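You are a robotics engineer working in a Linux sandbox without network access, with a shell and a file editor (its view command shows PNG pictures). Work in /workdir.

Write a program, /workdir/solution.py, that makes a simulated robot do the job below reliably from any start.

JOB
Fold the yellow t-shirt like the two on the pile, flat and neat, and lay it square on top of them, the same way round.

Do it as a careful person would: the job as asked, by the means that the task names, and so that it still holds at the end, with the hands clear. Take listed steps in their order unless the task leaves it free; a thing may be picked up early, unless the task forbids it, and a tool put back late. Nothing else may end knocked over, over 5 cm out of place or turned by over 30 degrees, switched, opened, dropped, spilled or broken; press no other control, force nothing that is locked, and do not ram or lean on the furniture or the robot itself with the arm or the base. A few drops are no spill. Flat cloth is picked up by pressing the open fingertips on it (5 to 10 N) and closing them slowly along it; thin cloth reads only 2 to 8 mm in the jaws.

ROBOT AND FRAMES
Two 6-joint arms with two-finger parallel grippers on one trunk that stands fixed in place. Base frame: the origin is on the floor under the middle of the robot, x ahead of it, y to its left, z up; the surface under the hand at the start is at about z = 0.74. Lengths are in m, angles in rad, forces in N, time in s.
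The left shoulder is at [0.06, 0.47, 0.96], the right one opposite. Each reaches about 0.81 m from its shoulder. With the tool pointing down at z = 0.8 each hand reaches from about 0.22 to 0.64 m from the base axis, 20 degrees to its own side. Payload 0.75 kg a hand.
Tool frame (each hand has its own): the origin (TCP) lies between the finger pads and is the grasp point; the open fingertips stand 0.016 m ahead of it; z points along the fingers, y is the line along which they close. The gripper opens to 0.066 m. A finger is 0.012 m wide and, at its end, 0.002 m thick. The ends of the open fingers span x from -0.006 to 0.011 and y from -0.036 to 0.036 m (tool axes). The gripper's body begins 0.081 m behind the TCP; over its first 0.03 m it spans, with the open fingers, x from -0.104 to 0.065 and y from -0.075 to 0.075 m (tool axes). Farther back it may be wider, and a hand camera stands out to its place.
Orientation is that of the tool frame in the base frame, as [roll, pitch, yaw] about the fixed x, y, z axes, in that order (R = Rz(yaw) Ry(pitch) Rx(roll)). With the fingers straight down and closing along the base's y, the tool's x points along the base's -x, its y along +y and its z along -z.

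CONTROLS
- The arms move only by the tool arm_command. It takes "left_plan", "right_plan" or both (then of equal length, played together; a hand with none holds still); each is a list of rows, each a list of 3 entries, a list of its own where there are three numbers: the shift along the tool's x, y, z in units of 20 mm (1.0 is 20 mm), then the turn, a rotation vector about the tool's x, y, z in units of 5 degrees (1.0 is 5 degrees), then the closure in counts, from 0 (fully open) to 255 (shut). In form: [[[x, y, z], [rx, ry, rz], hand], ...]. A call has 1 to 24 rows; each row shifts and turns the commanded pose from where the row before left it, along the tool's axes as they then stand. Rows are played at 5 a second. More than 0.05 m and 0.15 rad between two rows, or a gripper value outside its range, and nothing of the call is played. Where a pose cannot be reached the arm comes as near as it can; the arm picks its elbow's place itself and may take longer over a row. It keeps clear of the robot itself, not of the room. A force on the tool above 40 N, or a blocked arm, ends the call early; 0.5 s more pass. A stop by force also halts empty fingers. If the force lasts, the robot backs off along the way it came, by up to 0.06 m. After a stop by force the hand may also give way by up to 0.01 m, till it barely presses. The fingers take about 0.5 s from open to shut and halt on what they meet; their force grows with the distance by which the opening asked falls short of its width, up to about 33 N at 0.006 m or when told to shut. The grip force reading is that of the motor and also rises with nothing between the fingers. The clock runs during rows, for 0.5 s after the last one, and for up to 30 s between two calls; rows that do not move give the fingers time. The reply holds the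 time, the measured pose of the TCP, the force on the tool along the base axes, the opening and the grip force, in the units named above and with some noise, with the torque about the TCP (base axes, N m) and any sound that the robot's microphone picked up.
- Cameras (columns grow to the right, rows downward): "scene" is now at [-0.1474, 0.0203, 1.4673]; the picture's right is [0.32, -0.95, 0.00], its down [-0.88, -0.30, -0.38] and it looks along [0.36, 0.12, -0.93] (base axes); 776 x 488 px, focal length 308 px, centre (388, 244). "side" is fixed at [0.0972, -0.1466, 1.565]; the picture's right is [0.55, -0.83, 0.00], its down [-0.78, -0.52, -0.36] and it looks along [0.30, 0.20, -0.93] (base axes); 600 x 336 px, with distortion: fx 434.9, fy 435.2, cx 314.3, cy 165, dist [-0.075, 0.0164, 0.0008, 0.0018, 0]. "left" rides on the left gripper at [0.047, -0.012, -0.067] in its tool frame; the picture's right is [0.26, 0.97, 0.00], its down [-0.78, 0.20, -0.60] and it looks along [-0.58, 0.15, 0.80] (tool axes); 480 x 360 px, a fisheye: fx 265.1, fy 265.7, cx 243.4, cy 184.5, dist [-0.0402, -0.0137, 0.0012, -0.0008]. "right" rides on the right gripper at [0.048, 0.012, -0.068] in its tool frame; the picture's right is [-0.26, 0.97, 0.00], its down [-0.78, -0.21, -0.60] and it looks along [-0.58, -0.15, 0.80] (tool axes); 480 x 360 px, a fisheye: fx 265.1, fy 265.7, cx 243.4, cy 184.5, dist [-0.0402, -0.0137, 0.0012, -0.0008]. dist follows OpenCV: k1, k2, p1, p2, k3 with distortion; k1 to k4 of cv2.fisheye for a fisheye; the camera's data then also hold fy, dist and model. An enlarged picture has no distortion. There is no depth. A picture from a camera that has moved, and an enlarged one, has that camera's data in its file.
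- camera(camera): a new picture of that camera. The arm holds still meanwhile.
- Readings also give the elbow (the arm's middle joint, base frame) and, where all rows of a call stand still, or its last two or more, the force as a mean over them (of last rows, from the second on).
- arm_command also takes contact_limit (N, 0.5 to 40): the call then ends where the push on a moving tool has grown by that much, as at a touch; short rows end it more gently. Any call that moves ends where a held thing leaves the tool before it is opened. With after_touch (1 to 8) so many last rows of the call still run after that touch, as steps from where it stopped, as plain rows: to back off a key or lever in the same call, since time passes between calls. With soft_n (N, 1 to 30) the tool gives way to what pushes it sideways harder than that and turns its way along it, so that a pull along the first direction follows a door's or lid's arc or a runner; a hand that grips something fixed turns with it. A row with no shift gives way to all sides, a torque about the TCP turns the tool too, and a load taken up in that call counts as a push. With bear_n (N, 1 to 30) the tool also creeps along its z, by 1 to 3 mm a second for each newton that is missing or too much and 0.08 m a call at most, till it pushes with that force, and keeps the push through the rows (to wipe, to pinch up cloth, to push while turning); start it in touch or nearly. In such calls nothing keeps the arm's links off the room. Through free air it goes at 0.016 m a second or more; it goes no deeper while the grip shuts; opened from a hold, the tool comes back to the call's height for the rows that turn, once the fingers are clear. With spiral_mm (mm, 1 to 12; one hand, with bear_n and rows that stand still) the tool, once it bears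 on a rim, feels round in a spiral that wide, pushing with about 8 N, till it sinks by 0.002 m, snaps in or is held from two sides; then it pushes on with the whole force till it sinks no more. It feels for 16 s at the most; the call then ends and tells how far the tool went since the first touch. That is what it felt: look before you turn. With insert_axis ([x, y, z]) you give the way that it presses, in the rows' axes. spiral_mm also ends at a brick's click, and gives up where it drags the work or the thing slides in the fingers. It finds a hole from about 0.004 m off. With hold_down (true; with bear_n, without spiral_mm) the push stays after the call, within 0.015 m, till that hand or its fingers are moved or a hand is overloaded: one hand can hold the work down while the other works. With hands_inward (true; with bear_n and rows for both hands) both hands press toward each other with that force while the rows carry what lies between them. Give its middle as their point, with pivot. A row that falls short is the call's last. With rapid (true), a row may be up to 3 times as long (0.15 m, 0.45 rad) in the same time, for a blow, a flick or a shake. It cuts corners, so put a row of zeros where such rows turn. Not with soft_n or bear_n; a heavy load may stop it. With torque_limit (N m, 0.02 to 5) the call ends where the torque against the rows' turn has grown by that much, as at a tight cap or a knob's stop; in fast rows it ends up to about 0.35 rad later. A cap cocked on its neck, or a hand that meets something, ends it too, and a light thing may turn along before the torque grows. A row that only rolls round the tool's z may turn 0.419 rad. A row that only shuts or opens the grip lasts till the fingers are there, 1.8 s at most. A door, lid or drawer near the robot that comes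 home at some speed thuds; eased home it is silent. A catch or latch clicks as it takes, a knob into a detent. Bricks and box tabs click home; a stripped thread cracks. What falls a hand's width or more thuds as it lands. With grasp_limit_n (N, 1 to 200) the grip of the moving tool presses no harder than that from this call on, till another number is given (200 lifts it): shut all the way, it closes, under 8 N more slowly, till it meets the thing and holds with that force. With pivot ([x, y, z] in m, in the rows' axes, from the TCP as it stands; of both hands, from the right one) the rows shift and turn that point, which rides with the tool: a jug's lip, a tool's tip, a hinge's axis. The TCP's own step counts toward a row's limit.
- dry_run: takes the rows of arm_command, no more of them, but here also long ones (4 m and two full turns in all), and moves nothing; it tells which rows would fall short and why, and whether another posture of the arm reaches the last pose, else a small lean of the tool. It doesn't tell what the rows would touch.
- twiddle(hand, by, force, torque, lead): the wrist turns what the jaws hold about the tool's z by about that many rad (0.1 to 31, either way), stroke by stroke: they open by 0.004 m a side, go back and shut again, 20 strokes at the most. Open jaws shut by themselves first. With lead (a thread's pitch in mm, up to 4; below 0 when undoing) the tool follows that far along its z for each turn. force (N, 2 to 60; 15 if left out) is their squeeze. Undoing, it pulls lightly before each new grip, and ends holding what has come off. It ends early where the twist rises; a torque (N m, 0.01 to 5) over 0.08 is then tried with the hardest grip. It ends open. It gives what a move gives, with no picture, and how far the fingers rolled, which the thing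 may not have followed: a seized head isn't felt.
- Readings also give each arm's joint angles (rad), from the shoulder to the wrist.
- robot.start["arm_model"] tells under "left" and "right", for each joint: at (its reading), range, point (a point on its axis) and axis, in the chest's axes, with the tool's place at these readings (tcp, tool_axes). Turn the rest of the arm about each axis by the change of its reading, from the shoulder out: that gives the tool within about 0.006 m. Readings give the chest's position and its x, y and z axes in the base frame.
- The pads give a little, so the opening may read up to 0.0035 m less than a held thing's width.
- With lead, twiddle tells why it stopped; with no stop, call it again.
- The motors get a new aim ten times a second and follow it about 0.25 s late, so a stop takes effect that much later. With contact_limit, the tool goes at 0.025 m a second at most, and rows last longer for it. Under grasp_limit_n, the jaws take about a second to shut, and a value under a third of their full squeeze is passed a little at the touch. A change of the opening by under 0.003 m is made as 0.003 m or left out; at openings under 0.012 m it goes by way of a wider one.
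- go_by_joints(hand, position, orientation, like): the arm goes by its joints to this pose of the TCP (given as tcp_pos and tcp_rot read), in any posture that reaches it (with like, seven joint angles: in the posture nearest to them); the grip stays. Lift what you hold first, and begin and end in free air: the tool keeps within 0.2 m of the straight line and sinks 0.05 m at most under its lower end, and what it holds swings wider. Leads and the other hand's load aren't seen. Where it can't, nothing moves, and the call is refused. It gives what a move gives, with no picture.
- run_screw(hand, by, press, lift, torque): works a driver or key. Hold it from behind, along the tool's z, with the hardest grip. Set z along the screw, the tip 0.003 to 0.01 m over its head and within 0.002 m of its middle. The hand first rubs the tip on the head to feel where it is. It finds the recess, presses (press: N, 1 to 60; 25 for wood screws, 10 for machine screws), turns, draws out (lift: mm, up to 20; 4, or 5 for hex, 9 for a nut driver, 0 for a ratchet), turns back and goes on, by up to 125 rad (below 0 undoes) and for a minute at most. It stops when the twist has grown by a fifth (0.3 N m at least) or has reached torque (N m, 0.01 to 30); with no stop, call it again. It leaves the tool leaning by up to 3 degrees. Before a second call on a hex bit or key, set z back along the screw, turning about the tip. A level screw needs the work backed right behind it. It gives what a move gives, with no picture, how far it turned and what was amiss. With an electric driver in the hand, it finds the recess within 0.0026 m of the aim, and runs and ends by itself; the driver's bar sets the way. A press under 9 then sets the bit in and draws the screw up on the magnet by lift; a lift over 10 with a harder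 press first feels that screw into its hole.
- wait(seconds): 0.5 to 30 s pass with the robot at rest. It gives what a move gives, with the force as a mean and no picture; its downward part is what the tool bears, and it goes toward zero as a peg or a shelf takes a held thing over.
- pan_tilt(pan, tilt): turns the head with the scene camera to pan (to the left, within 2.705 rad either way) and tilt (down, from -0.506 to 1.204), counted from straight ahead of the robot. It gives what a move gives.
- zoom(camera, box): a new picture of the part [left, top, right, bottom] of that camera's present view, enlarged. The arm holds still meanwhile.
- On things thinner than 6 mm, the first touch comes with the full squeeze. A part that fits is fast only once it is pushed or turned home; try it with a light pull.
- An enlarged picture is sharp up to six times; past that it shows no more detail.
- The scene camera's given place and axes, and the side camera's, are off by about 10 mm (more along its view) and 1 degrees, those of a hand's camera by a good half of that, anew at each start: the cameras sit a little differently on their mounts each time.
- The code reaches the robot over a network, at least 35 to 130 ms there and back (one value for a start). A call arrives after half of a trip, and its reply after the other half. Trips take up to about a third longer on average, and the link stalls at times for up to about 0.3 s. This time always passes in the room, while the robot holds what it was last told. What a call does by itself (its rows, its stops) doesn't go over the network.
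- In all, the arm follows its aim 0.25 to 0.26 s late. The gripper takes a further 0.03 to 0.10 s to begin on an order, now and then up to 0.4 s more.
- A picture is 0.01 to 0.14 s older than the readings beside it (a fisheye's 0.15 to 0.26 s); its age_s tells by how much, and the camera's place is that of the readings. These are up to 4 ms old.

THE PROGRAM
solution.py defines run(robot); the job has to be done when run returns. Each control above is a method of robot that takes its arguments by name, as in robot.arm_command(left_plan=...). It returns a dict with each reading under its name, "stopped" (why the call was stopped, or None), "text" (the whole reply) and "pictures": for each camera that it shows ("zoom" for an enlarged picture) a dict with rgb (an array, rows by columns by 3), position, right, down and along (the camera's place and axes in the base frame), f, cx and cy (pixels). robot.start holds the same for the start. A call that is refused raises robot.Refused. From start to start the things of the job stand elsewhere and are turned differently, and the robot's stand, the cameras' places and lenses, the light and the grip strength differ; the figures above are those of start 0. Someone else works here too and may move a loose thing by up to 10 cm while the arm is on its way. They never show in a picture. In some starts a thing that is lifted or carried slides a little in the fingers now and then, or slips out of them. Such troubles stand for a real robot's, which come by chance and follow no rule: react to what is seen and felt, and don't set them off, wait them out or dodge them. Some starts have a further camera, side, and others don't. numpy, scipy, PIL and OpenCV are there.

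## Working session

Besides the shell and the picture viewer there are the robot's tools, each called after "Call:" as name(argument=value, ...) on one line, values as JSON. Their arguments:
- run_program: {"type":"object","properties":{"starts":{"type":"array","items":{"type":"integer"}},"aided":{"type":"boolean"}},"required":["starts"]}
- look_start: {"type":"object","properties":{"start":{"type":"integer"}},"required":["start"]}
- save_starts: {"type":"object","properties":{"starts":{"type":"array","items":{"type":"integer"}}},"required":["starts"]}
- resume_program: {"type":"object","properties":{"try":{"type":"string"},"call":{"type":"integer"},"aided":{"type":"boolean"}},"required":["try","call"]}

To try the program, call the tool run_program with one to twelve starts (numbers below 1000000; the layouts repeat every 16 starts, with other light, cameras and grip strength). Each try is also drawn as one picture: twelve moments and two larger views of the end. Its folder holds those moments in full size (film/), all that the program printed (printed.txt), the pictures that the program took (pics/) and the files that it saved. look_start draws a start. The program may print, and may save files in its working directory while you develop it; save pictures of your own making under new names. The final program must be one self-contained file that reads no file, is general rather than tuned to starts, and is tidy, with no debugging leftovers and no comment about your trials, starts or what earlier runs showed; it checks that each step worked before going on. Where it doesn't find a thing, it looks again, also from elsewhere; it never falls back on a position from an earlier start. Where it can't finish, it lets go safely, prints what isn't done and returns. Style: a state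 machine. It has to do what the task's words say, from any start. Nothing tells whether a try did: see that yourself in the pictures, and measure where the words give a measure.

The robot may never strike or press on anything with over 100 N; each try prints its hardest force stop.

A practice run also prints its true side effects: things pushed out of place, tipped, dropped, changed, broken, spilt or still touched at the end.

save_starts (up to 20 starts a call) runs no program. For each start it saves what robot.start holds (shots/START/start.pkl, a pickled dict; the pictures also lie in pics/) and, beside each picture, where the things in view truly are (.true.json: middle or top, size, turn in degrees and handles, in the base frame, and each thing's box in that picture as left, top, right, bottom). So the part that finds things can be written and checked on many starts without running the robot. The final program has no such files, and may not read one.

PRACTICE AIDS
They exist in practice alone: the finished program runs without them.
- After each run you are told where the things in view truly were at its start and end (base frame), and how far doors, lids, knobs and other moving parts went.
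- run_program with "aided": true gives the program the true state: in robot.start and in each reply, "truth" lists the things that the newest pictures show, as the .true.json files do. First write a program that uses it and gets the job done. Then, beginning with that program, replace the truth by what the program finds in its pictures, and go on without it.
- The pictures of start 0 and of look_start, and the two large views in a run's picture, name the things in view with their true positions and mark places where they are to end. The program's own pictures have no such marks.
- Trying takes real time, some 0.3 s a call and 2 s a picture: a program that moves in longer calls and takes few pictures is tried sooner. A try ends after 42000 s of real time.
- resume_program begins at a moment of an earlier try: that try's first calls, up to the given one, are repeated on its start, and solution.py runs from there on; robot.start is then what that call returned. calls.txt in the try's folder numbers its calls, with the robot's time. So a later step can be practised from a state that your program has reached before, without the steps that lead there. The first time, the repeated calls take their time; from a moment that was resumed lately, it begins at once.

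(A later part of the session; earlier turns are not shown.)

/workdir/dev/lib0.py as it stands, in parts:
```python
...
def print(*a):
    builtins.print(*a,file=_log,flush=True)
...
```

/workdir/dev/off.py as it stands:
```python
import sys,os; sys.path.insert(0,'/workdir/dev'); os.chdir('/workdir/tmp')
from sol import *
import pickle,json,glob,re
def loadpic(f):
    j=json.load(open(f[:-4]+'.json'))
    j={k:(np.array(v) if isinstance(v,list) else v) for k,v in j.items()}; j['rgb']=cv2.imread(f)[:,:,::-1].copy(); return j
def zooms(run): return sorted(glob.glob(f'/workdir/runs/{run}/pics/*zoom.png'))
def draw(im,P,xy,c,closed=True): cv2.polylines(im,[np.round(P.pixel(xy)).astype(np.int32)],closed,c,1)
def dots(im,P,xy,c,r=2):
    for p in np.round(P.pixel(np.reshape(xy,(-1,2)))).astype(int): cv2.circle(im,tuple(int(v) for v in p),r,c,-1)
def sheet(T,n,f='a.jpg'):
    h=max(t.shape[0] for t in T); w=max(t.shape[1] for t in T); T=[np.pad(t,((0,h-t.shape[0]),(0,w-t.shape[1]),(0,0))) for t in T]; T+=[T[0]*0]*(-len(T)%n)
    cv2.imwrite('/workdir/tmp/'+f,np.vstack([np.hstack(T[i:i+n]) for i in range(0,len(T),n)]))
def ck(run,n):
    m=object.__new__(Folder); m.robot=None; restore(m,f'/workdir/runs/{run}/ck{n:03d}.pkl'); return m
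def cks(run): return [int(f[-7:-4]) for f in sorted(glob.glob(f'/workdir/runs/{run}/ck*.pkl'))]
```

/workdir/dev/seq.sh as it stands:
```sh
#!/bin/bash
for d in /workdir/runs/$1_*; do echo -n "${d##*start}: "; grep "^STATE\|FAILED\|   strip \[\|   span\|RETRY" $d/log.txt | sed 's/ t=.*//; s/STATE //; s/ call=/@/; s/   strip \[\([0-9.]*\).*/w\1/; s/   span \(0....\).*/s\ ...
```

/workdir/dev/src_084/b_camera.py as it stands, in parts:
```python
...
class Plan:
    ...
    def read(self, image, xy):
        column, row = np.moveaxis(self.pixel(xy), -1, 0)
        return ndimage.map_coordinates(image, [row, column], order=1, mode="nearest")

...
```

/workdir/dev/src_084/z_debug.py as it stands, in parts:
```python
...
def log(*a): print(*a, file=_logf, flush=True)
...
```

Call:
run_program(starts=[302,303,304,305,306,307,308,309,310,311,312,313])

```text
start 302: the program ran to its end; ended at 119 s after 89 calls; force stops 1, the hardest at 48 N; side effects: none; picture: runs/084_start302/film.png
truly, at the start (base frame, m): yellow t-shirt middle [0.432, -0.044, 0.763], its own corners (two of the hem, then the upper outer ends) [[0.341, -0.05, 0.742], [0.401, -0.119, 0.755], [0.471, -0.138, 0.753], [0.413, 0.062, 0.741]], the middle of its top edge [0.532, -0.095, 0.755], 23% lying open; folded blue t-shirt middle [0.449, -0.237, 0.77], turned -83.0 degrees; folded red t-shirt middle [0.454, -0.228, 0.75], turned -85.0 degrees
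truly, at the end (base frame, m): yellow t-shirt middle [0.453, -0.229, 0.794], its own corners (two of the hem, then the upper outer ends) [[0.536, -0.183, 0.785], [0.517, -0.309, 0.804], [0.493, -0.182, 0.806], [0.486, -0.24, 0.791]], the middle of its top edge [0.554, -0.22, 0.777], 29% lying open; folded blue t-shirt middle [0.449, -0.237, 0.77], turned -83.0 degrees; folded red t-shirt middle [0.454, -0.228, 0.75], turned -85.0 degrees
open_heap failed: the shirt lies out of reach
The shirt lies folded on the pile.

start 303: the program ran to its end; ended at 112 s after 81 calls; force stops 0; side effects: none; picture: runs/084_start303/film.png
truly, at the start (base frame, m): yellow t-shirt middle [0.399, 0.097, 0.763], its own corners (two of the hem, then the upper outer ends) [[0.309, 0.112, 0.742], [0.353, 0.031, 0.755], [0.419, -0.005, 0.752], [0.404, 0.205, 0.741]], the middle of its top edge [0.487, 0.027, 0.755], 24% lying open; folded blue t-shirt middle [0.439, -0.136, 0.77], turned -84.0 degrees; folded red t-shirt middle [0.444, -0.128, 0.75], turned -86.0 degrees
truly, at the end (base frame, m): yellow t-shirt middle [0.434, -0.138, 0.797], its own corners (two of the hem, then the upper outer ends) [[0.495, -0.102, 0.795], [0.498, -0.164, 0.792], [0.487, -0.093, 0.801], [0.48, -0.139, 0.791]], the middle of its top edge [0.53, -0.13, 0.784], 28% lying open
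The shirt lies folded on the pile.

start 304: the program ran to its end; ended at 206 s after 146 calls; force stops 0; side effects: none; picture: runs/084_start304/film.png
truly, at the start (base frame, m): yellow t-shirt middle [0.369, -0.062, 0.763], its own corners (two of the hem, then the upper outer ends) [[0.282, -0.093, 0.742], [0.359, -0.142, 0.755], [0.434, -0.143, 0.752], [0.322, 0.035, 0.741]], the middle of its top edge [0.479, -0.083, 0.755], 24% lying open; folded blue t-shirt middle [0.355, -0.246, 0.77], turned -97.0 degrees; folded red t-shirt middle [0.36, -0.241, 0.75], turned -100.0 degrees
truly, at the end (base frame, m): yellow t-shirt middle [0.353, -0.244, 0.796], its own corners (two of the hem, then the upper outer ends) [[0.45, -0.184, 0.782], [0.427, -0.288, 0.796], [0.41, -0.231, 0.8], [0.385, -0.241, 0.79]], the middle of its top edge [0.447, -0.269, 0.783], 28% lying open; folded blue t-shirt middle [0.355, -0.246, 0.77], turned -97.0 degrees; folded red t-shirt middle [0.36, -0.241, 0.75], turned -100.0 degrees
open_heap failed: the shirt lies out of reach
The shirt lies folded on the pile.

start 305: the program ran to its end; ended at 241 s after 170 calls; force stops 0; side effects: none; picture: runs/084_start305/film.png
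truly, at the start (base frame, m): yellow t-shirt middle [0.421, -0.038, 0.763], its own corners (two of the hem, then the upper outer ends) [[0.33, -0.032, 0.742], [0.38, -0.108, 0.755], [0.449, -0.139, 0.752], [0.416, 0.069, 0.741]], the middle of its top edge [0.514, -0.102, 0.755], 23% lying open; folded blue t-shirt middle [0.505, -0.319, 0.77], turned -74.0 degrees; folded red t-shirt middle [0.509, -0.309, 0.75], turned -77.0 degrees
truly, at the end (base frame, m): yellow t-shirt middle [0.486, 0.069, 0.748], its own corners (two of the hem, then the upper outer ends) [[0.363, 0.224, 0.742], [0.374, -0.067, 0.745], [0.504, -0.165, 0.746], [0.422, 0.237, 0.748]], the middle of its top edge [0.553, 0.046, 0.769], 53% lying open; folded blue t-shirt middle [0.505, -0.319, 0.77], turned -74.0 degrees; folded red t-shirt middle [0.509, -0.309, 0.75], turned -77.0 degrees
Not done: the shirt could not be spread flat, so it is not folded.

start 306: the program ran to its end; ended at 115 s after 84 calls; force stops 0; side effects: none; picture: runs/084_start306/film.png
truly, at the start (base frame, m): yellow t-shirt middle [0.468, 0.116, 0.763], its own corners (two of the hem, then the upper outer ends) [[0.377, 0.11, 0.742], [0.437, 0.041, 0.755], [0.509, 0.02, 0.752], [0.449, 0.222, 0.741]], the middle of its top edge [0.568, 0.065, 0.755], 24% lying open; folded blue t-shirt middle [0.538, -0.18, 0.77], turned -74.0 degrees; folded red t-shirt middle [0.541, -0.17, 0.75], turned -77.0 degrees
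truly, at the end (base frame, m): yellow t-shirt middle [0.535, -0.175, 0.794], its own corners (two of the hem, then the upper outer ends) [[0.591, -0.144, 0.784], [0.612, -0.248, 0.8], [0.597, -0.131, 0.791], [0.572, -0.162, 0.793]], the middle of its top edge [0.631, -0.128, 0.786], 31% lying open
Not done: the folded shirt does not lie square on the pile.

start 307: the program ran to its end; ended at 103 s after 78 calls; force stops 0; side effects: none; picture: runs/084_start307/film.png
truly, at the start (base frame, m): yellow t-shirt middle [0.335, 0.007, 0.763], its own corners (two of the hem, then the upper outer ends) [[0.244, 0.0, 0.742], [0.305, -0.068, 0.755], [0.377, -0.089, 0.752], [0.315, 0.112, 0.741]], the middle of its top edge [0.436, -0.042, 0.755], 24% lying open; folded blue t-shirt middle [0.345, -0.295, 0.77], turned -80.0 degrees; folded red t-shirt middle [0.349, -0.286, 0.75], turned -83.0 degrees
truly, at the end (base frame, m): yellow t-shirt middle [0.341, -0.289, 0.794], its own corners (two of the hem, then the upper outer ends) [[0.387, -0.244, 0.785], [0.414, -0.318, 0.787], [0.407, -0.252, 0.785], [0.388, -0.279, 0.786]], the middle of its top edge [0.449, -0.277, 0.775], 32% lying open; folded blue t-shirt middle [0.345, -0.295, 0.77], turned -80.0 degrees; folded red t-shirt middle [0.349, -0.286, 0.75], turned -83.0 degrees
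The shirt lies folded on the pile.

start 308: the program ran to its end; ended at 107 s after 79 calls; force stops 0; side effects: none; picture: runs/084_start308/film.png
truly, at the start (base frame, m): yellow t-shirt middle [0.391, -0.001, 0.763], its own corners (two of the hem, then the upper outer ends) [[0.3, -0.007, 0.742], [0.36, -0.076, 0.755], [0.432, -0.097, 0.752], [0.372, 0.105, 0.741]], the middle of its top edge [0.491, -0.052, 0.755], 24% lying open; folded blue t-shirt middle [0.399, -0.245, 0.77], turned -92.0 degrees; folded red t-shirt middle [0.404, -0.24, 0.75], turned -95.0 degrees
truly, at the end (base frame, m): yellow t-shirt middle [0.396, -0.233, 0.796], its own corners (two of the hem, then the upper outer ends) [[0.448, -0.206, 0.784], [0.453, -0.247, 0.79], [0.437, -0.183, 0.811], [0.452, -0.231, 0.783]], the middle of its top edge [0.504, -0.245, 0.779], 29% lying open; folded blue t-shirt middle [0.399, -0.245, 0.77], turned -92.0 degrees; folded red t-shirt middle [0.404, -0.24, 0.75], turned -95.0 degrees
The shirt lies folded on the pile.

start 309: the program ran to its end; ended at 129 s after 93 calls; force stops 0; side effects: none; picture: runs/084_start309/film.png
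truly, at the start (base frame, m): yellow t-shirt middle [0.442, 0.005, 0.763], its own corners (two of the hem, then the upper outer ends) [[0.364, -0.043, 0.742], [0.45, -0.075, 0.755], [0.523, -0.06, 0.751], [0.375, 0.089, 0.741]], the middle of its top edge [0.554, 0.009, 0.755], 24% lying open; folded blue t-shirt middle [0.397, -0.277, 0.77], turned -92.0 degrees; folded red t-shirt middle [0.403, -0.272, 0.75], turned -94.0 degrees
truly, at the end (base frame, m): yellow t-shirt middle [0.402, -0.284, 0.796], its own corners (two of the hem, then the upper outer ends) [[0.476, -0.249, 0.789], [0.444, -0.35, 0.795], [0.457, -0.263, 0.798], [0.426, -0.285, 0.794]], the middle of its top edge [0.502, -0.288, 0.782], 29% lying open; folded blue t-shirt middle [0.406, -0.282, 0.77], turned -88.0 degrees; folded red t-shirt middle [0.413, -0.282, 0.75], turned -89.0 degrees
The shirt lies folded on the pile.

start 310: the program ran to its end; ended at 111 s after 84 calls; force stops 0; side effects: none; picture: runs/084_start310/film.png
truly, at the start (base frame, m): yellow t-shirt middle [0.414, 0.078, 0.763], its own corners (two of the hem, then the upper outer ends) [[0.341, 0.023, 0.742], [0.429, -0.001, 0.755], [0.501, 0.02, 0.751], [0.341, 0.156, 0.741]], the middle of its top edge [0.526, 0.091, 0.755], 24% lying open; folded blue t-shirt middle [0.403, -0.187, 0.77], turned -103.0 degrees; folded red t-shirt middle [0.407, -0.183, 0.75], turned -106.0 degrees
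truly, at the end (base frame, m): yellow t-shirt middle [0.391, -0.189, 0.794], its own corners (two of the hem, then the upper outer ends) [[0.484, -0.173, 0.785], [0.457, -0.266, 0.785], [0.463, -0.17, 0.8], [0.403, -0.202, 0.791]], the middle of its top edge [0.487, -0.202, 0.782], 29% lying open; folded blue t-shirt middle [0.403, -0.187, 0.77], turned -103.0 degrees
The shirt lies folded on the pile.

start 311: the program ran to its end; ended at 165 s after 112 calls; force stops 0; side effects: none; picture: runs/084_start311/film.png
truly, at the start (base frame, m): yellow t-shirt middle [0.396, -0.179, 0.763], its own corners (two of the hem, then the upper outer ends) [[0.31, -0.211, 0.742], [0.388, -0.259, 0.755], [0.463, -0.259, 0.752], [0.348, -0.083, 0.741]], the middle of its top edge [0.507, -0.198, 0.755], 24% lying open; folded blue t-shirt middle [0.415, -0.45, 0.77], turned -96.0 degrees; folded red t-shirt middle [0.42, -0.445, 0.75], turned -99.0 degrees
truly, at the end (base frame, m): yellow t-shirt middle [0.42, -0.451, 0.794], its own corners (two of the hem, then the upper outer ends) [[0.481, -0.415, 0.79], [0.481, -0.506, 0.789], [0.449, -0.505, 0.797], [0.473, -0.482, 0.8]], the middle of its top edge [0.525, -0.46, 0.775], 29% lying open; folded blue t-shirt middle [0.422, -0.455, 0.77], turned -91.0 degrees; folded red t-shirt middle [0.427, -0.455, 0.75], turned -93.0 degrees
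The shirt lies folded on the pile.

start 312: the program ran to its end; ended at 112 s after 86 calls; force stops 0; side effects: none; picture: runs/084_start312/film.png
truly, at the start (base frame, m): yellow t-shirt middle [0.36, 0.118, 0.763], its own corners (two of the hem, then the upper outer ends) [[0.277, 0.079, 0.742], [0.359, 0.038, 0.755], [0.434, 0.045, 0.752], [0.302, 0.209, 0.741]], the middle of its top edge [0.472, 0.11, 0.755], 24% lying open; folded blue t-shirt middle [0.418, -0.145, 0.77], turned -108.0 degrees; folded red t-shirt middle [0.422, -0.142, 0.75], turned -111.0 degrees
truly, at the end (base frame, m): yellow t-shirt middle [0.418, -0.136, 0.795], its own corners (two of the hem, then the upper outer ends) [[0.517, -0.125, 0.786], [0.446, -0.251, 0.796], [0.467, -0.117, 0.804], [0.456, -0.157, 0.786]], the middle of its top edge [0.499, -0.18, 0.782], 27% lying open
The shirt lies folded on the pile.

start 313: the program ran to its end; ended at 118 s after 86 calls; force stops 0; side effects: none; picture: runs/084_start313/film.png
truly, at the start (base frame, m): yellow t-shirt middle [0.379, -0.071, 0.763], its own corners (two of the hem, then the upper outer ends) [[0.293, -0.102, 0.742], [0.37, -0.151, 0.755], [0.445, -0.151, 0.752], [0.331, 0.025, 0.741]], the middle of its top edge [0.489, -0.091, 0.755], 24% lying open; folded blue t-shirt middle [0.375, -0.293, 0.77], turned -79.0 degrees; folded red t-shirt middle [0.379, -0.283, 0.75], turned -81.0 degrees
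truly, at the end (base frame, m): yellow t-shirt middle [0.373, -0.298, 0.797], its own corners (two of the hem, then the upper outer ends) [[0.453, -0.259, 0.784], [0.455, -0.326, 0.796], [0.425, -0.293, 0.8], [0.407, -0.297, 0.803]], the middle of its top edge [0.469, -0.305, 0.791], 27% lying open; folded blue t-shirt middle [0.375, -0.293, 0.77], turned -79.0 degrees; folded red t-shirt middle [0.379, -0.283, 0.75], turned -81.0 degrees
The shirt lies folded on the pile.
```

```bash
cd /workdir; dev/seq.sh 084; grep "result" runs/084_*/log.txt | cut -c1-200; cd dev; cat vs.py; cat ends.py
```

```text
302: assess@8 open_heap@12 !the shirt lies out of reach ! slide_shirt@12 assess@17 open_heap@21 spread@28 s0.390 lay_open@36 assess@38 hang_by_crease@42 stretch_crease@48 s0.336 check_strip@58 w0.158 take_strip@62 lay_on_pile@68 flatten@78 check_pile@85 
303: assess@8 open_heap@12 spread@18 s0.389 lay_open@26 assess@28 hang_by_crease@32 stretch_crease@38 s0.336 check_strip@48 w0.158 take_strip@52 lay_on_pile@58 flatten@68 check_pile@77 
304: assess@8 open_heap@12 !the shirt lies out of reach ! slide_shirt@12 assess@17 open_heap@21 spread@27 s0.385 lay_open@35 assess@37 hang_by_ends@41 R['right'] spread@53 s0.389 lay_open@57 assess@59 hang_by_ends@63 spread@69 s0.387 lay_open@73 assess@75 hang_by_ends@79 spread@85 s0.395 lay_open@88 assess@90 hang_by_crease@94 stretch_crease@100 s0.354 check_strip@111 w0.166 take_strip@115 lay_on_pile@121 flatten@131 check_pile@140 
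305: assess@8 open_heap@12 spread@18 s0.384 lay_open@26 assess@28 hang_by_ends@32 spread@38 s0.386 lay_open@42 assess@44 hang_by_ends@48 spread@54 s0.392 lay_open@57 assess@59 hang_by_ends@63 spread@69 s0.392 lay_open@72 assess@74 hang_by_ends@78 spread@84 s0.392 lay_open@87 assess@89 hang_by_ends@93 spread@99 s0.393 lay_open@102 assess@104 hang_by_ends@108 spread@114 s0.393 lay_open@117 assess@119 hang_by_ends@123 spread@129 s0.392 lay_open@132 assess@134 hang_by_ends@138 spread@144 s0.390 lay_open@147 assess@149 hang_by_ends@153 spread@160 s0.393 lay_open@163 assess@165 
306: assess@8 open_heap@12 spread@18 s0.389 lay_open@26 assess@28 hang_by_crease@32 stretch_crease@38 s0.324 check_strip@47 w0.156 take_strip@51 R['left'] lay_on_pile@63 flatten@73 check_pile@80 
307: assess@8 open_heap@12 spread@18 s0.386 lay_open@26 assess@28 hang_by_crease@32 stretch_crease@38 s0.324 check_strip@47 w0.164 take_strip@51 lay_on_pile@57 flatten@67 check_pile@74 
308: assess@8 open_heap@12 spread@18 s0.388 lay_open@26 assess@28 hang_by_crease@32 stretch_crease@38 s0.337 check_strip@48 w0.159 take_strip@52 lay_on_pile@58 flatten@68 check_pile@75 
309: assess@8 open_heap@12 spread@18 s0.385 lay_open@26 assess@28 hang_by_crease@32 stretch_crease@38 s0.346 check_strip@49 w0.159 fetch_pile@53 check_strip@56 w0.159 take_strip@60 lay_on_pile@66 flatten@76 check_pile@83 return_pile@86 
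310: assess@8 open_heap@12 spread@18 s0.389 lay_open@26 assess@28 hang_by_crease@32 stretch_crease@38 s0.348 check_strip@49 w0.153 take_strip@53 lay_on_pile@59 flatten@69 check_pile@78 
311: assess@8 open_heap@12 spread@18 s0.387 lay_open@26 assess@28 hang_by_crease@32 R['right'] stretch_crease@44 s0.318 check_strip@53 w0.156 fetch_pile@57 check_strip@60 w0.156 take_strip@64 R['right'] lay_on_pile@85 flatten@95 check_pile@102 return_pile@105 
312: assess@8 open_heap@12 spread@18 s0.387 lay_open@26 assess@28 hang_by_crease@32 stretch_crease@38 s0.352 check_strip@49 w0.162 take_strip@53 lay_on_pile@59 flatten@69 check_pile@80 
313: assess@8 open_heap@12 spread@18 s0.387 lay_open@26 assess@28 hang_by_crease@32 stretch_crease@38 s0.344 check_strip@49 w0.161 take_strip@53 R['right'] lay_on_pile@65 flatten@75 check_pile@82 
runs/084_start302/log.txt:   result size [0.012 0.002] low [-0.016 -0.01 ] high [-0.004 -0.008] turn -1.0 out 0.007
runs/084_start303/log.txt:   result size [0.006 0.005] low [-0.004 -0.001] high [0.003 0.004] turn 0.0 out 0.006
runs/084_start304/log.txt:   result size [0.009 0.002] low [-0.004 -0.   ] high [0.004 0.002] turn -2.0 out 0.010
runs/084_start306/log.txt:   result size [0.032 0.002] low [-0.015  0.   ] high [0.017 0.002] turn 2.0 out 0.008
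runs/084_start307/log.txt:   result size [0.014 0.018] low [-0.012 -0.009] high [0.002 0.009] turn -4.0 out 0.008
runs/084_start308/log.txt:   result size [0.003 0.011] low [-0.015 -0.007] high [-0.012  0.004] turn 4.0 out 0.008
runs/084_start309/log.txt:   result size [0.004 0.006] low [ 0.001 -0.001] high [0.005 0.005] turn -4.0 out 0.008
runs/084_start310/log.txt:   result size [0.007 0.007] low [0.005 0.006] high [0.012 0.014] turn -1.0 out 0.005
runs/084_start311/log.txt:   result size [0.005 0.006] low [-0.008  0.001] high [-0.003  0.007] turn -1.0 out 0.008
runs/084_start312/log.txt:   result size [0.015 0.001] low [-0.01   0.004] high [0.006 0.005] turn -5.0 out 0.005
runs/084_start313/log.txt:   result size [0.002 0.006] low [ 0.005 -0.006] high [ 0.007 -0.   ] turn -6.0 out 0.011
"""vs.py cols size RUN_startN:i,j,k ... -> tmp/a.jpg (from the vNN jpgs)"""
import cv2,numpy as np,glob,sys
n,S=int(sys.argv[1]),int(sys.argv[2]); T=[]
for a in sys.argv[3:]:
    r,ix=a.split(':'); fs=sorted(glob.glob(f'/workdir/runs/{r}/v[0-9]*.jpg'))
    sel=[f for f in fs if ix=='all' or any(k in f.split('/')[-1] for k in ix.split(',') if not k.isdigit()) or str(int(f.split('/')[-1][1:3])) in ix.split(',')]
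    for f in sel:
        im=cv2.imread(f); k=S/max(im.shape); im=cv2.resize(im,None,fx=k,fy=k,interpolation=cv2.INTER_AREA)[:S,:S]; im=np.pad(im,((0,S-im.shape[0]),(0,S-im.shape[1]),(0,0)))
        cv2.putText(im,r[:4]+r[9:]+' '+f.split('/')[-1][1:-4],(3,14),0,.45,(255,0,0),1); T.append(im)
T+=[T[0]*0]*(-len(T)%n)
cv2.imwrite('/workdir/tmp/a.jpg',np.vstack([np.hstack(T[i:i+n]) for i in range(0,len(T),n)]))
from off import *
R=[]
for r in sys.argv[1:]:
  for d in sorted(glob.glob(f'/workdir/runs/{r}_*')):
    run=d.split('/')[-1]; L=open(d+'/log.txt').read()
    m=re.search(r'result size \[(.*?)\] low \[(.*?)\] high \[(.*?)\] turn (\S+) out (\S+)',L)
    n=re.findall(r'STATE (?:finish|square_up) call=(\d+)',L)
    if not m or not n: continue
    M=ck(run,int(n[0])); f=M.pile.frame
    c=M.shirt.collar(Frame(f.world([0,-.1]),f.v)); cu=f.local(c.frame.origin)
    pr=f.local(M.shirt.print_centre)
    sp=re.findall(r'strip collar \S+ \[\s*(\S+)\s+\S+\s*\] print \[\s*(\S+)',L)[-1]
    s,lo,hi=[np.array(list(map(float,g.split())))*1000 for g in m.groups()[:3]]
    row=[int(run[9:])%16,*s,*lo,*hi,float(m.group(4)),*(cu*1000),*(pr*1000),float(sp[0])*1000,float(sp[1])*1000,laying_margin(f)*1000,np.degrees(angle_of(-f.v))]
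    R.append(row+[int(run[9:])])
R=np.array(sorted(R))
print('lay  dw  dl  lou lov hiu hiv turn cu  cv  pu  pv  scu spu marg yaw start')
for r in R: print(*[f'{x:4.0f}' for x in r],sep='')
print(*[f'{x:4.0f}' for x in R.mean(0)],sep=''); print(*[f'{x:4.0f}' for x in R.std(0)],sep='')
```

```bash
cd /workdir; python3 dev/vs.py 5 380 084_start305:0,1,2,3,4,5,6,7,8,9,10,11,12,19,20; grep "hem \|collar\|upper" runs/084_start305/log.txt | cut -c1-150; cp tmp/a.jpg tmp/b.jpg; python3 dev/vs.py 5 380 084_start304:1,2,3,4,5,6,7,8,9,10
```

```text
   hem 0.42 area 0.032 print False frame [0.467 0.276] [-0.259 -0.966]
   upper 0.33
   hem 0.89 area 0.093 print True frame [0.711 0.103] [-0.978 -0.21 ]
   collar 0.0042 at [0.028 0.078] [-0.978 -0.21 ]
   hem 0.87 area 0.086 print True frame [0.722 0.093] [-0.996 -0.09 ]
   collar 0.0027 at [0.026 0.102] [-0.996 -0.09 ]
   hem 0.82 area 0.071 print True frame [0.756 0.108] [-0.997 -0.072]
   collar 0.0010 at [0.03  0.158] [-0.997 -0.072]
   hem 0.81 area 0.070 print True frame [0.764 0.112] [-0.997 -0.078]
   collar 0.0003 at [0.032 0.161] [-0.997 -0.078]
   hem 0.81 area 0.068 print True frame [0.768 0.112] [-0.998 -0.07 ]
   collar 0.0000 at [0.066 0.148] [-0.998 -0.07 ]
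   hem 0.83 area 0.069 print True frame [0.765 0.106] [-0.999 -0.052]
   collar 0.0008 at [0.031 0.164] [-0.999 -0.052]
   hem 0.82 area 0.074 print True frame [0.751 0.1  ] [-0.999 -0.042]
   collar 0.0027 at [0.027 0.145] [-0.999 -0.042]
   hem 0.81 area 0.071 print True frame [0.758 0.083] [-1.    -0.022]
   collar 0.0000 at [0.073 0.131] [-1.    -0.022]
   hem 0.81 area 0.070 print True frame [0.758 0.091] [-1.    -0.025]
   collar 0.0000 at [0.07  0.138] [-1.    -0.025]
   hem 0.80 area 0.070 print True frame [0.759 0.088] [-1.    -0.012]
   collar 0.0000 at [0.069 0.141] [-1.    -0.012]
```

View /workdir/tmp/b.jpg

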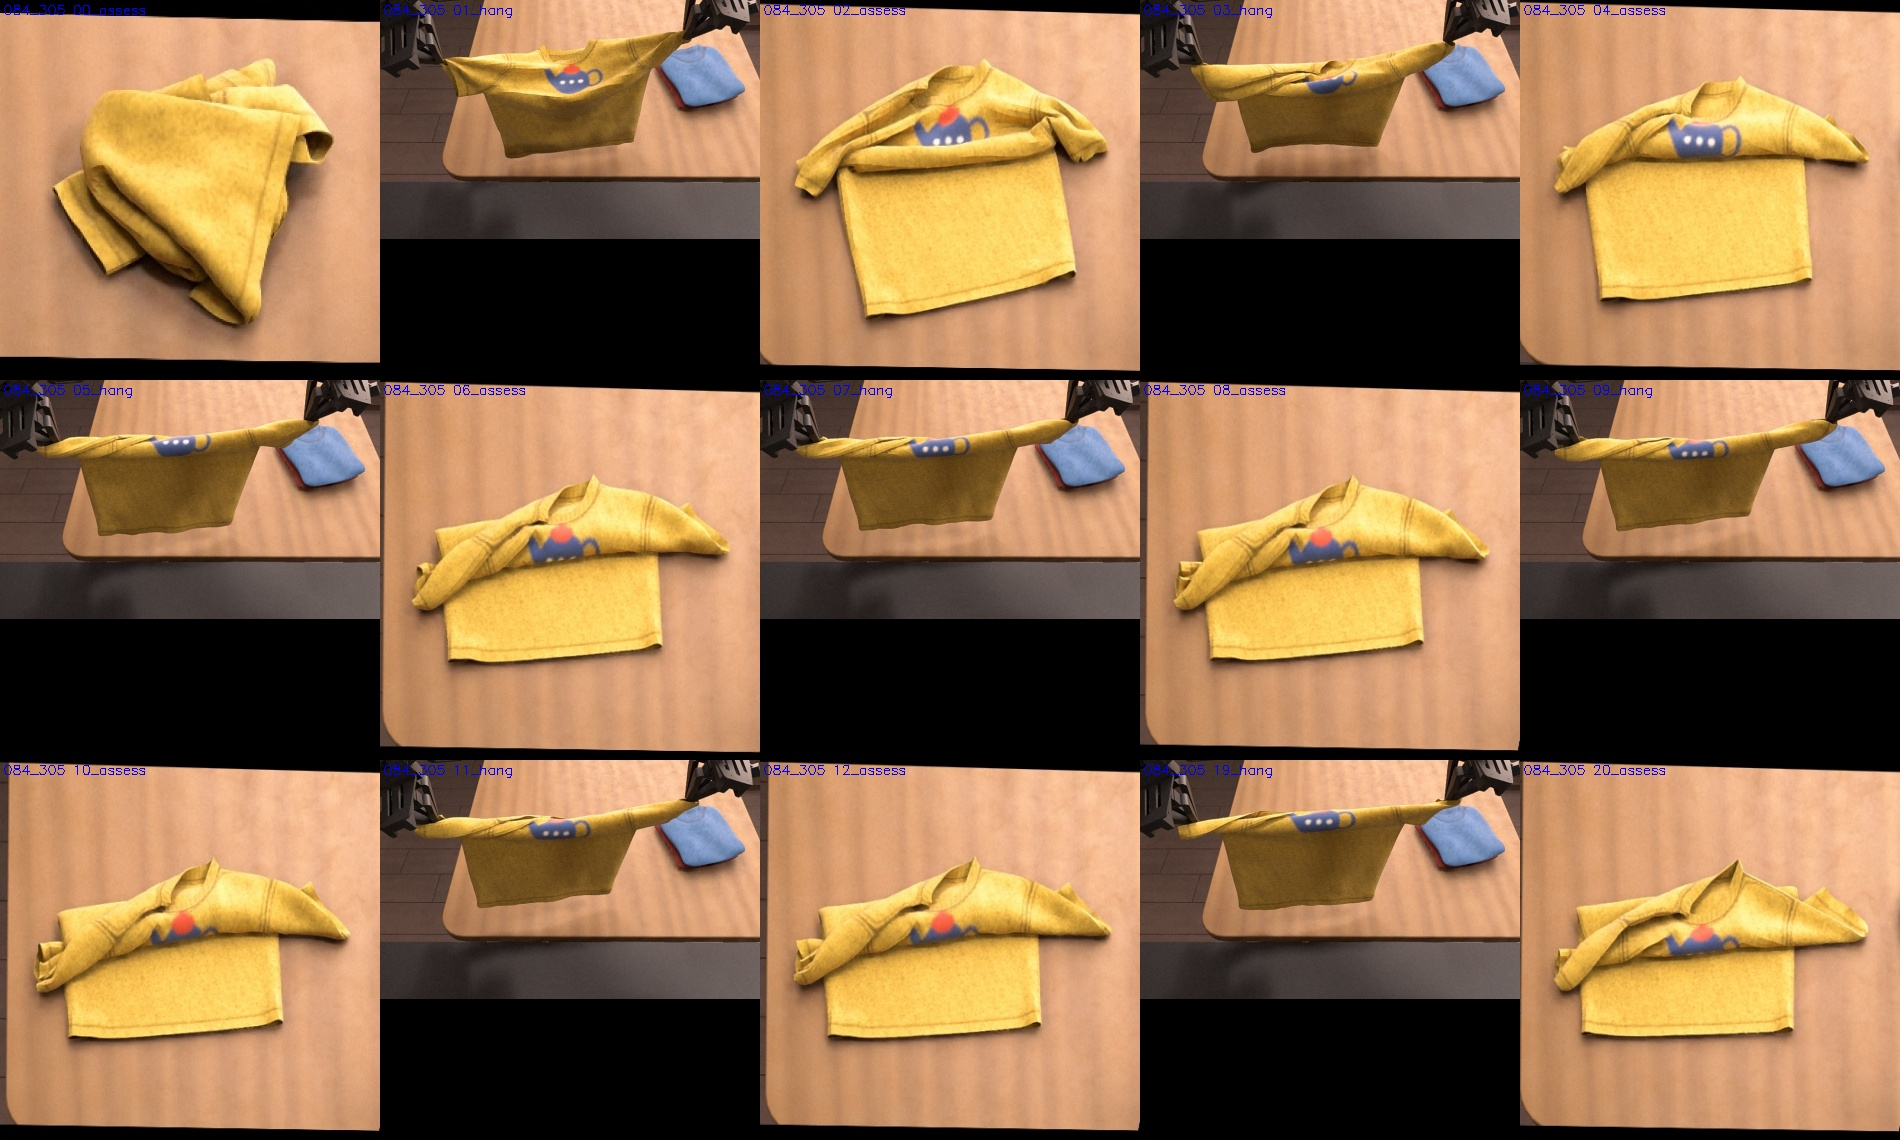

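View /workdir/tmp/a.jpg

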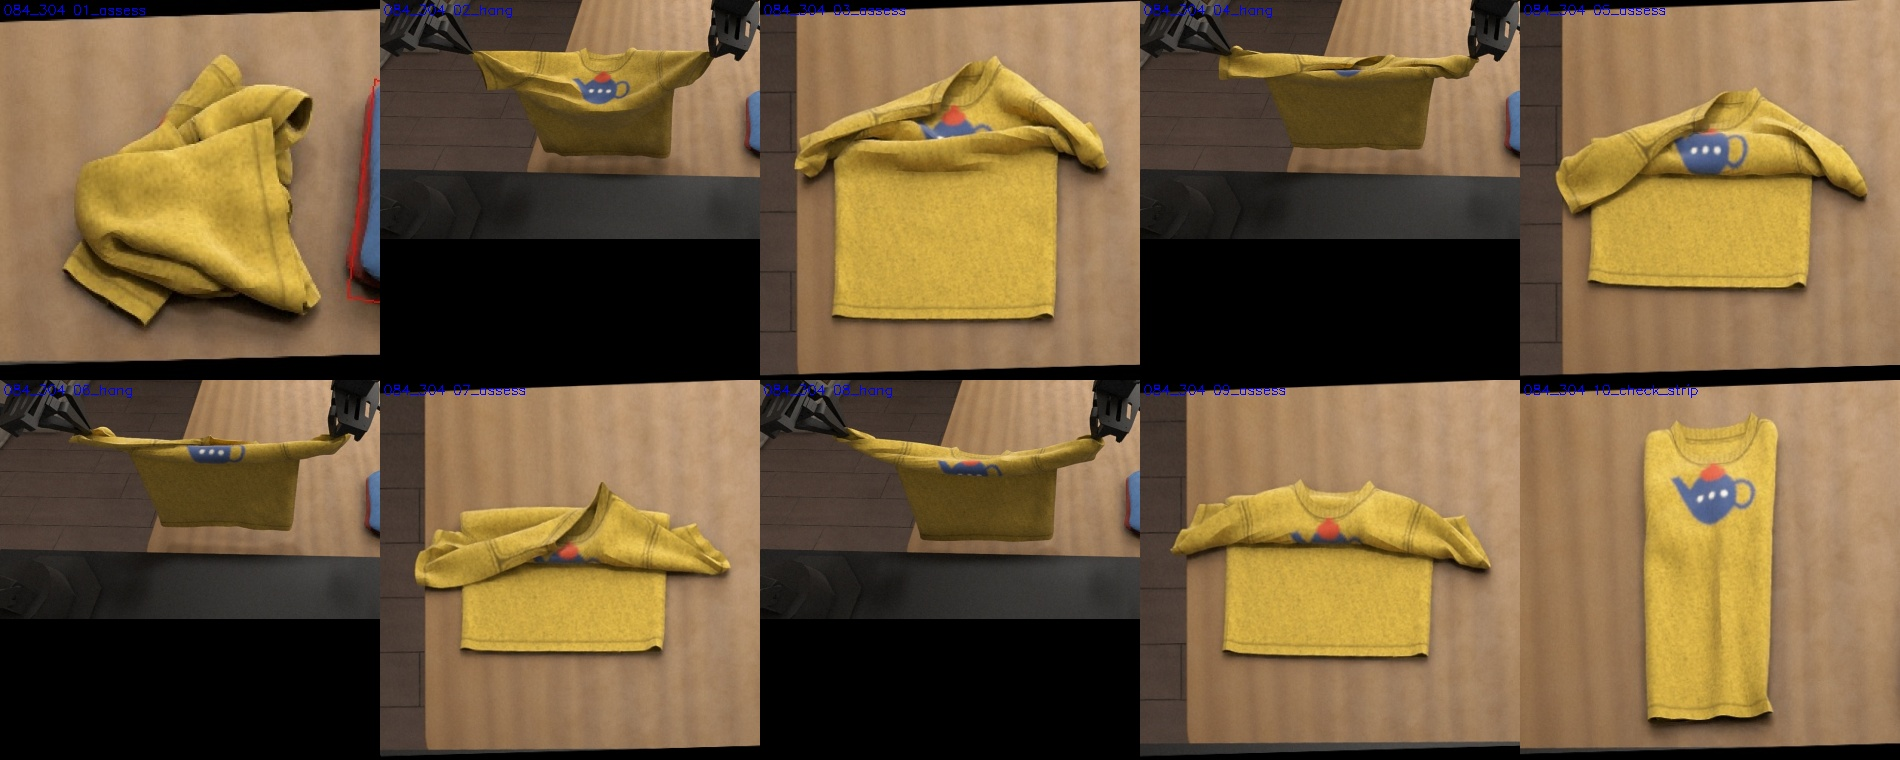

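```bash
cd /workdir/dev; cat > rehang.py <<'EOF'
import re,glob
for d in sorted(glob.glob('/workdir/runs/0[4-9]*_start*')):
    try: L=open(d+'/log.txt').read()
    except: continue
    blocks=re.split(r'(?=STATE assess)',L)[1:]
    for b,n in zip(blocks,blocks[1:]):
        m=re.search(r'hem (\S+) area (\S+) print (\w+)',b); c=re.search(r'collar (\S+) at \[(.*?)\]',b)
        st=re.findall(r'STATE (\w+) call=(\d+)',b); names=[s for s,_ in st]
        if not m or not c: continue
        act=[s for s in names if s.startswith('hang_by')]
        if not act or act[0]=='hang_by_crease': continue
        m2=re.search(r'hem (\S+) area (\S+) print (\w+)',n); c2=re.search(r'collar (\S+) at \[(.*?)\]',n)
        print(d.split('/')[-1],st[0][1],m.groups(),c.groups(),act[0],'FAILED' in b,'->',m2 and m2.groups(),c2 and c2.groups(),re.findall(r'STATE (hang_by\w+)',n)[:1])
EOF
python3 rehang.py | tr -d "'"
```

```text
042_start136 26 (0.97, 0.093, True) (0.0039, 0.003 0.06 ) hang_by_sleeves False -> (0.59, 0.049, False) None [hang_by_sleeves]
054_start142 26 (0.87, 0.056, True) (0.0078, 0.008 0.193) hang_by_sleeves False -> (0.92, 0.065, True) (0.0097, 0.003 0.165) [hang_by_crease]
054_start148 67 (0.71, 0.089, True) (0.0000, -0.062  0.136) hang_by_hem True -> (0.59, 0.037, True) None []
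054_start151 55 (0.75, 0.072, True) (0.0000, -0.029  0.105) hang_by_hem True -> (0.64, 0.051, True) None []
076_start212 28 (0.95, 0.083, True) (0.0024, 0.015 0.101) hang_by_ends False -> (0.95, 0.085, True) (0.0096, -0.003  0.104) [hang_by_crease]
076_start225 76 (0.71, 0.086, True) (0.0000, -0.001  0.119) hang_by_hem True -> (0.57, 0.039, True) None [hang_by_ends]
081_start273 28 (0.97, 0.095, False) (0.0097, 0.031 0.059) hang_by_hem False -> (0.75, 0.110, True) (0.0103, 0.023 0.021) [hang_by_crease]
082_start289 28 (0.93, 0.092, False) (0.0126, 0.029 0.066) hang_by_hem False -> (0.88, 0.109, True) (0.0113, 0.006 0.017) [hang_by_crease]
082_start300 72 (0.72, 0.080, True) (0.0000, 0.016 0.116) hang_by_hem True -> (0.75, 0.081, True) (0.0000, 0.008 0.112) [hang_by_hem]
082_start300 80 (0.75, 0.081, True) (0.0000, 0.008 0.112) hang_by_hem False -> (0.63, 0.065, True) None [hang_by_ends]
082_start300 173 (0.73, 0.048, False) (0.0000, 0.098 0.195) hang_by_hem False -> (0.56, 0.054, False) None [hang_by_ends]
084_start304 37 (0.97, 0.094, True) (0.0000, 0.064 0.038) hang_by_ends False -> (0.95, 0.074, True) (0.0005, 0.032 0.137) [hang_by_ends]
084_start304 59 (0.95, 0.074, True) (0.0005, 0.032 0.137) hang_by_ends False -> (0.91, 0.071, True) (0.0000, 0.053 0.14 ) [hang_by_ends]
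084_start304 75 (0.91, 0.071, True) (0.0000, 0.053 0.14 ) hang_by_ends False -> (0.98, 0.075, True) (0.0097, 0.006 0.138) [hang_by_crease]
084_start305 28 (0.89, 0.093, True) (0.0042, 0.028 0.078) hang_by_ends False -> (0.87, 0.086, True) (0.0027, 0.026 0.102) [hang_by_ends]
084_start305 44 (0.87, 0.086, True) (0.0027, 0.026 0.102) hang_by_ends False -> (0.82, 0.071, True) (0.0010, 0.03  0.158) [hang_by_ends]
084_start305 59 (0.82, 0.071, True) (0.0010, 0.03  0.158) hang_by_ends False -> (0.81, 0.070, True) (0.0003, 0.032 0.161) [hang_by_ends]
084_start305 74 (0.81, 0.070, True) (0.0003, 0.032 0.161) hang_by_ends False -> (0.81, 0.068, True) (0.0000, 0.066 0.148) [hang_by_ends]
084_start305 89 (0.81, 0.068, True) (0.0000, 0.066 0.148) hang_by_ends False -> (0.83, 0.069, True) (0.0008, 0.031 0.164) [hang_by_ends]
084_start305 104 (0.83, 0.069, True) (0.0008, 0.031 0.164) hang_by_ends False -> (0.82, 0.074, True) (0.0027, 0.027 0.145) [hang_by_ends]
084_start305 119 (0.82, 0.074, True) (0.0027, 0.027 0.145) hang_by_ends False -> (0.81, 0.071, True) (0.0000, 0.073 0.131) [hang_by_ends]
084_start305 134 (0.81, 0.071, True) (0.0000, 0.073 0.131) hang_by_ends False -> (0.81, 0.070, True) (0.0000, 0.07  0.138) [hang_by_ends]
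084_start305 149 (0.81, 0.070, True) (0.0000, 0.07  0.138) hang_by_ends False -> (0.80, 0.070, True) (0.0000, 0.069 0.141) []
```

```bash
cd /workdir; python3 dev/vs.py 6 320 084_start306:check_strip,packet,over,laid,flatten,check_pile 084_start312:check_strip,packet,over,laid,flatten,check_pile 084_start307:check_strip,packet,over,laid,flatten,check_pile; awk '/STATE check_strip/,/STATE flatten/' runs/084_start306/log.txt | cut -c1-260
```

```text
STATE check_strip call=47 t=61.9 real=621
  . t=66.1 real=624 n=18 l:[0.239 0.499 1.005] lag[-1 -1 -5] F[ 1 -1 -5] o=32.3 r:[ 0.238 -0.499  1.006] lag[-2  1 -4] F[-4  3 -5] o=32.1
   pile ends [29.651 32.05  36.166 33.767] [0.779 0.841 1.654 0.726]
   pile ends [28.066 32.8   37.951 33.217] [0.739 0.84  1.742 0.679]
   strip [0.156 0.369] [0.661 0.107] [-0.999  0.052] ends 0.013 0.375
   edge [72. 74. 74. 77. 77. 77. 78. 78. 78. 79.]
   edge [73. 72. 71. 72. 73. 75. 76. 77. 78. 78.]
   strip collar 0.008865416884092838 [-0.005  0.001] print [-0.006  0.093]
   bumps 0.003 off middle 0.000
   taper 0.013
STATE take_strip call=51 t=66.1 real=627
   pinch left meet [0.474 0.168] place [0.468 0.168] cost 0.38 fingers [-0.025 -0.479 -0.878] y [ 0.999 -0.052 -0.   ] right meet [0.468 0.063] place [0.462 0.064] cost 0.54 fingers [ 0.082  0.639 -0.765] y [-0.992  0.127  0.   ]
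  . t=70.2 real=630 n=16 l:[0.467 0.169 0.788] lag[-1  1  3] F[-5  3  3] o=58.4 r:[0.462 0.063 0.788] lag[-1  0  3] F[-10 -10   4] o=58.0
  . t=71.4 real=641 n=3 l:[0.467 0.168 0.749] lag[-1  1  2] F[-9  5  5] o=58.4 r:[0.463 0.064 0.751] lag[0 0 4] F[-10 -10   6] o=58.0
  . t=72.3 real=662 n=1 l:[0.468 0.167 0.748] lag[0 0 6] F[-8  6 10] o=58.5 r:[0.463 0.064 0.747] lag[0 0 5] F[-10 -10   6] o=58.0
  . t=73.0 real=679 n=1 l:[0.47  0.166 0.748] lag[ 1 -1 10] F[-8  5 13] o=58.7 r:[0.463 0.064 0.744] lag[0 1 6] F[-10 -10   7] o=58.0
   roll left 0.2 T[0.09, 0.53, -0.18] right -0.1 T[-0.12, 0.08, 0.16]
   depth left 0.0110
   depth right 0.0110
  . t=75.5 real=754 n=9 l:[0.47  0.167 0.759] lag[ -4   0 -11] F[ 3 -3 -7] o=4.8 r:[0.466 0.064 0.756] lag[ -3   1 -14] F[14 13 -9] o=5.5
   RETRY ['left']
  . t=77.8 real=826 n=9 l:[0.469 0.166 0.748] lag[ 1 -1 -8] F[10 -5  0] o=58.5
  . t=78.6 real=846 n=1 l:[0.468 0.167 0.749] lag[-1  0 -7] F[11 -5  0] o=58.5
  . t=79.8 real=869 n=3 l:[0.468 0.163 0.75 ] lag[0 0 3] F[-5  3  5] o=58.7
  . t=80.5 real=888 n=1 l:[0.469 0.162 0.749] lag[ 1 -1  7] F[-5  4 10] o=58.7
  . t=81.2 real=908 n=1 l:[0.471 0.161 0.749] lag[ 2 -2 11] F[-7  5 14] o=58.7
   roll left -3.4 T[0.13, 0.51, -0.18]
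   depth left 0.0110
  . t=83.6 real=979 n=9 l:[0.469 0.162 0.76 ] lag[ -5  -1 -10] F[ 4 -3 -7] o=5.9
STATE lay_on_pile call=63 t=83.6 real=979
  . t=85.4 real=1032 n=6 l:[0.47  0.17  0.997] lag[ -4  -6 -13] F[ 1 -3 -5] o=5.9 r:[0.462 0.064 0.994] lag[ -6   5 -16] F[ 2  4 -6] o=5.5
   pile ends [28.76  32.244 36.333 32.85 ] [0.786 0.863 1.62  0.732]
   pile ends [28.059 32.793 37.946 33.212] [0.739 0.831 1.743 0.687]
   pile again [ 0. -0.]
  . t=88.7 real=1142 n=12 l:[ 0.611 -0.099  0.965] lag[-8 -8 -3] F[-15  15   0] o=5.7 r:[ 0.646 -0.191  0.968] lag[-5 12  0] F[-12   1   0] o=5.5
  . t=92.5 real=1272 n=14 l:[ 0.45  -0.137  0.795] lag[  1   4 -15] F[ 1 -1 -3] o=5.7 r:[ 0.476 -0.244  0.799] lag[-6 10 -7] F[12  3 -8] o=5.3
  . t=94.3 real=1292 n=6 l:[ 0.432 -0.096  0.868] lag[ -4   2 -22] F[ 0 -1 -6] o=29.8 r:[ 0.491 -0.293  0.876] lag[ -4   3 -10] F[ 1  0 -6] o=30.2
STATE flatten call=73 t=94.3 real=1292
```

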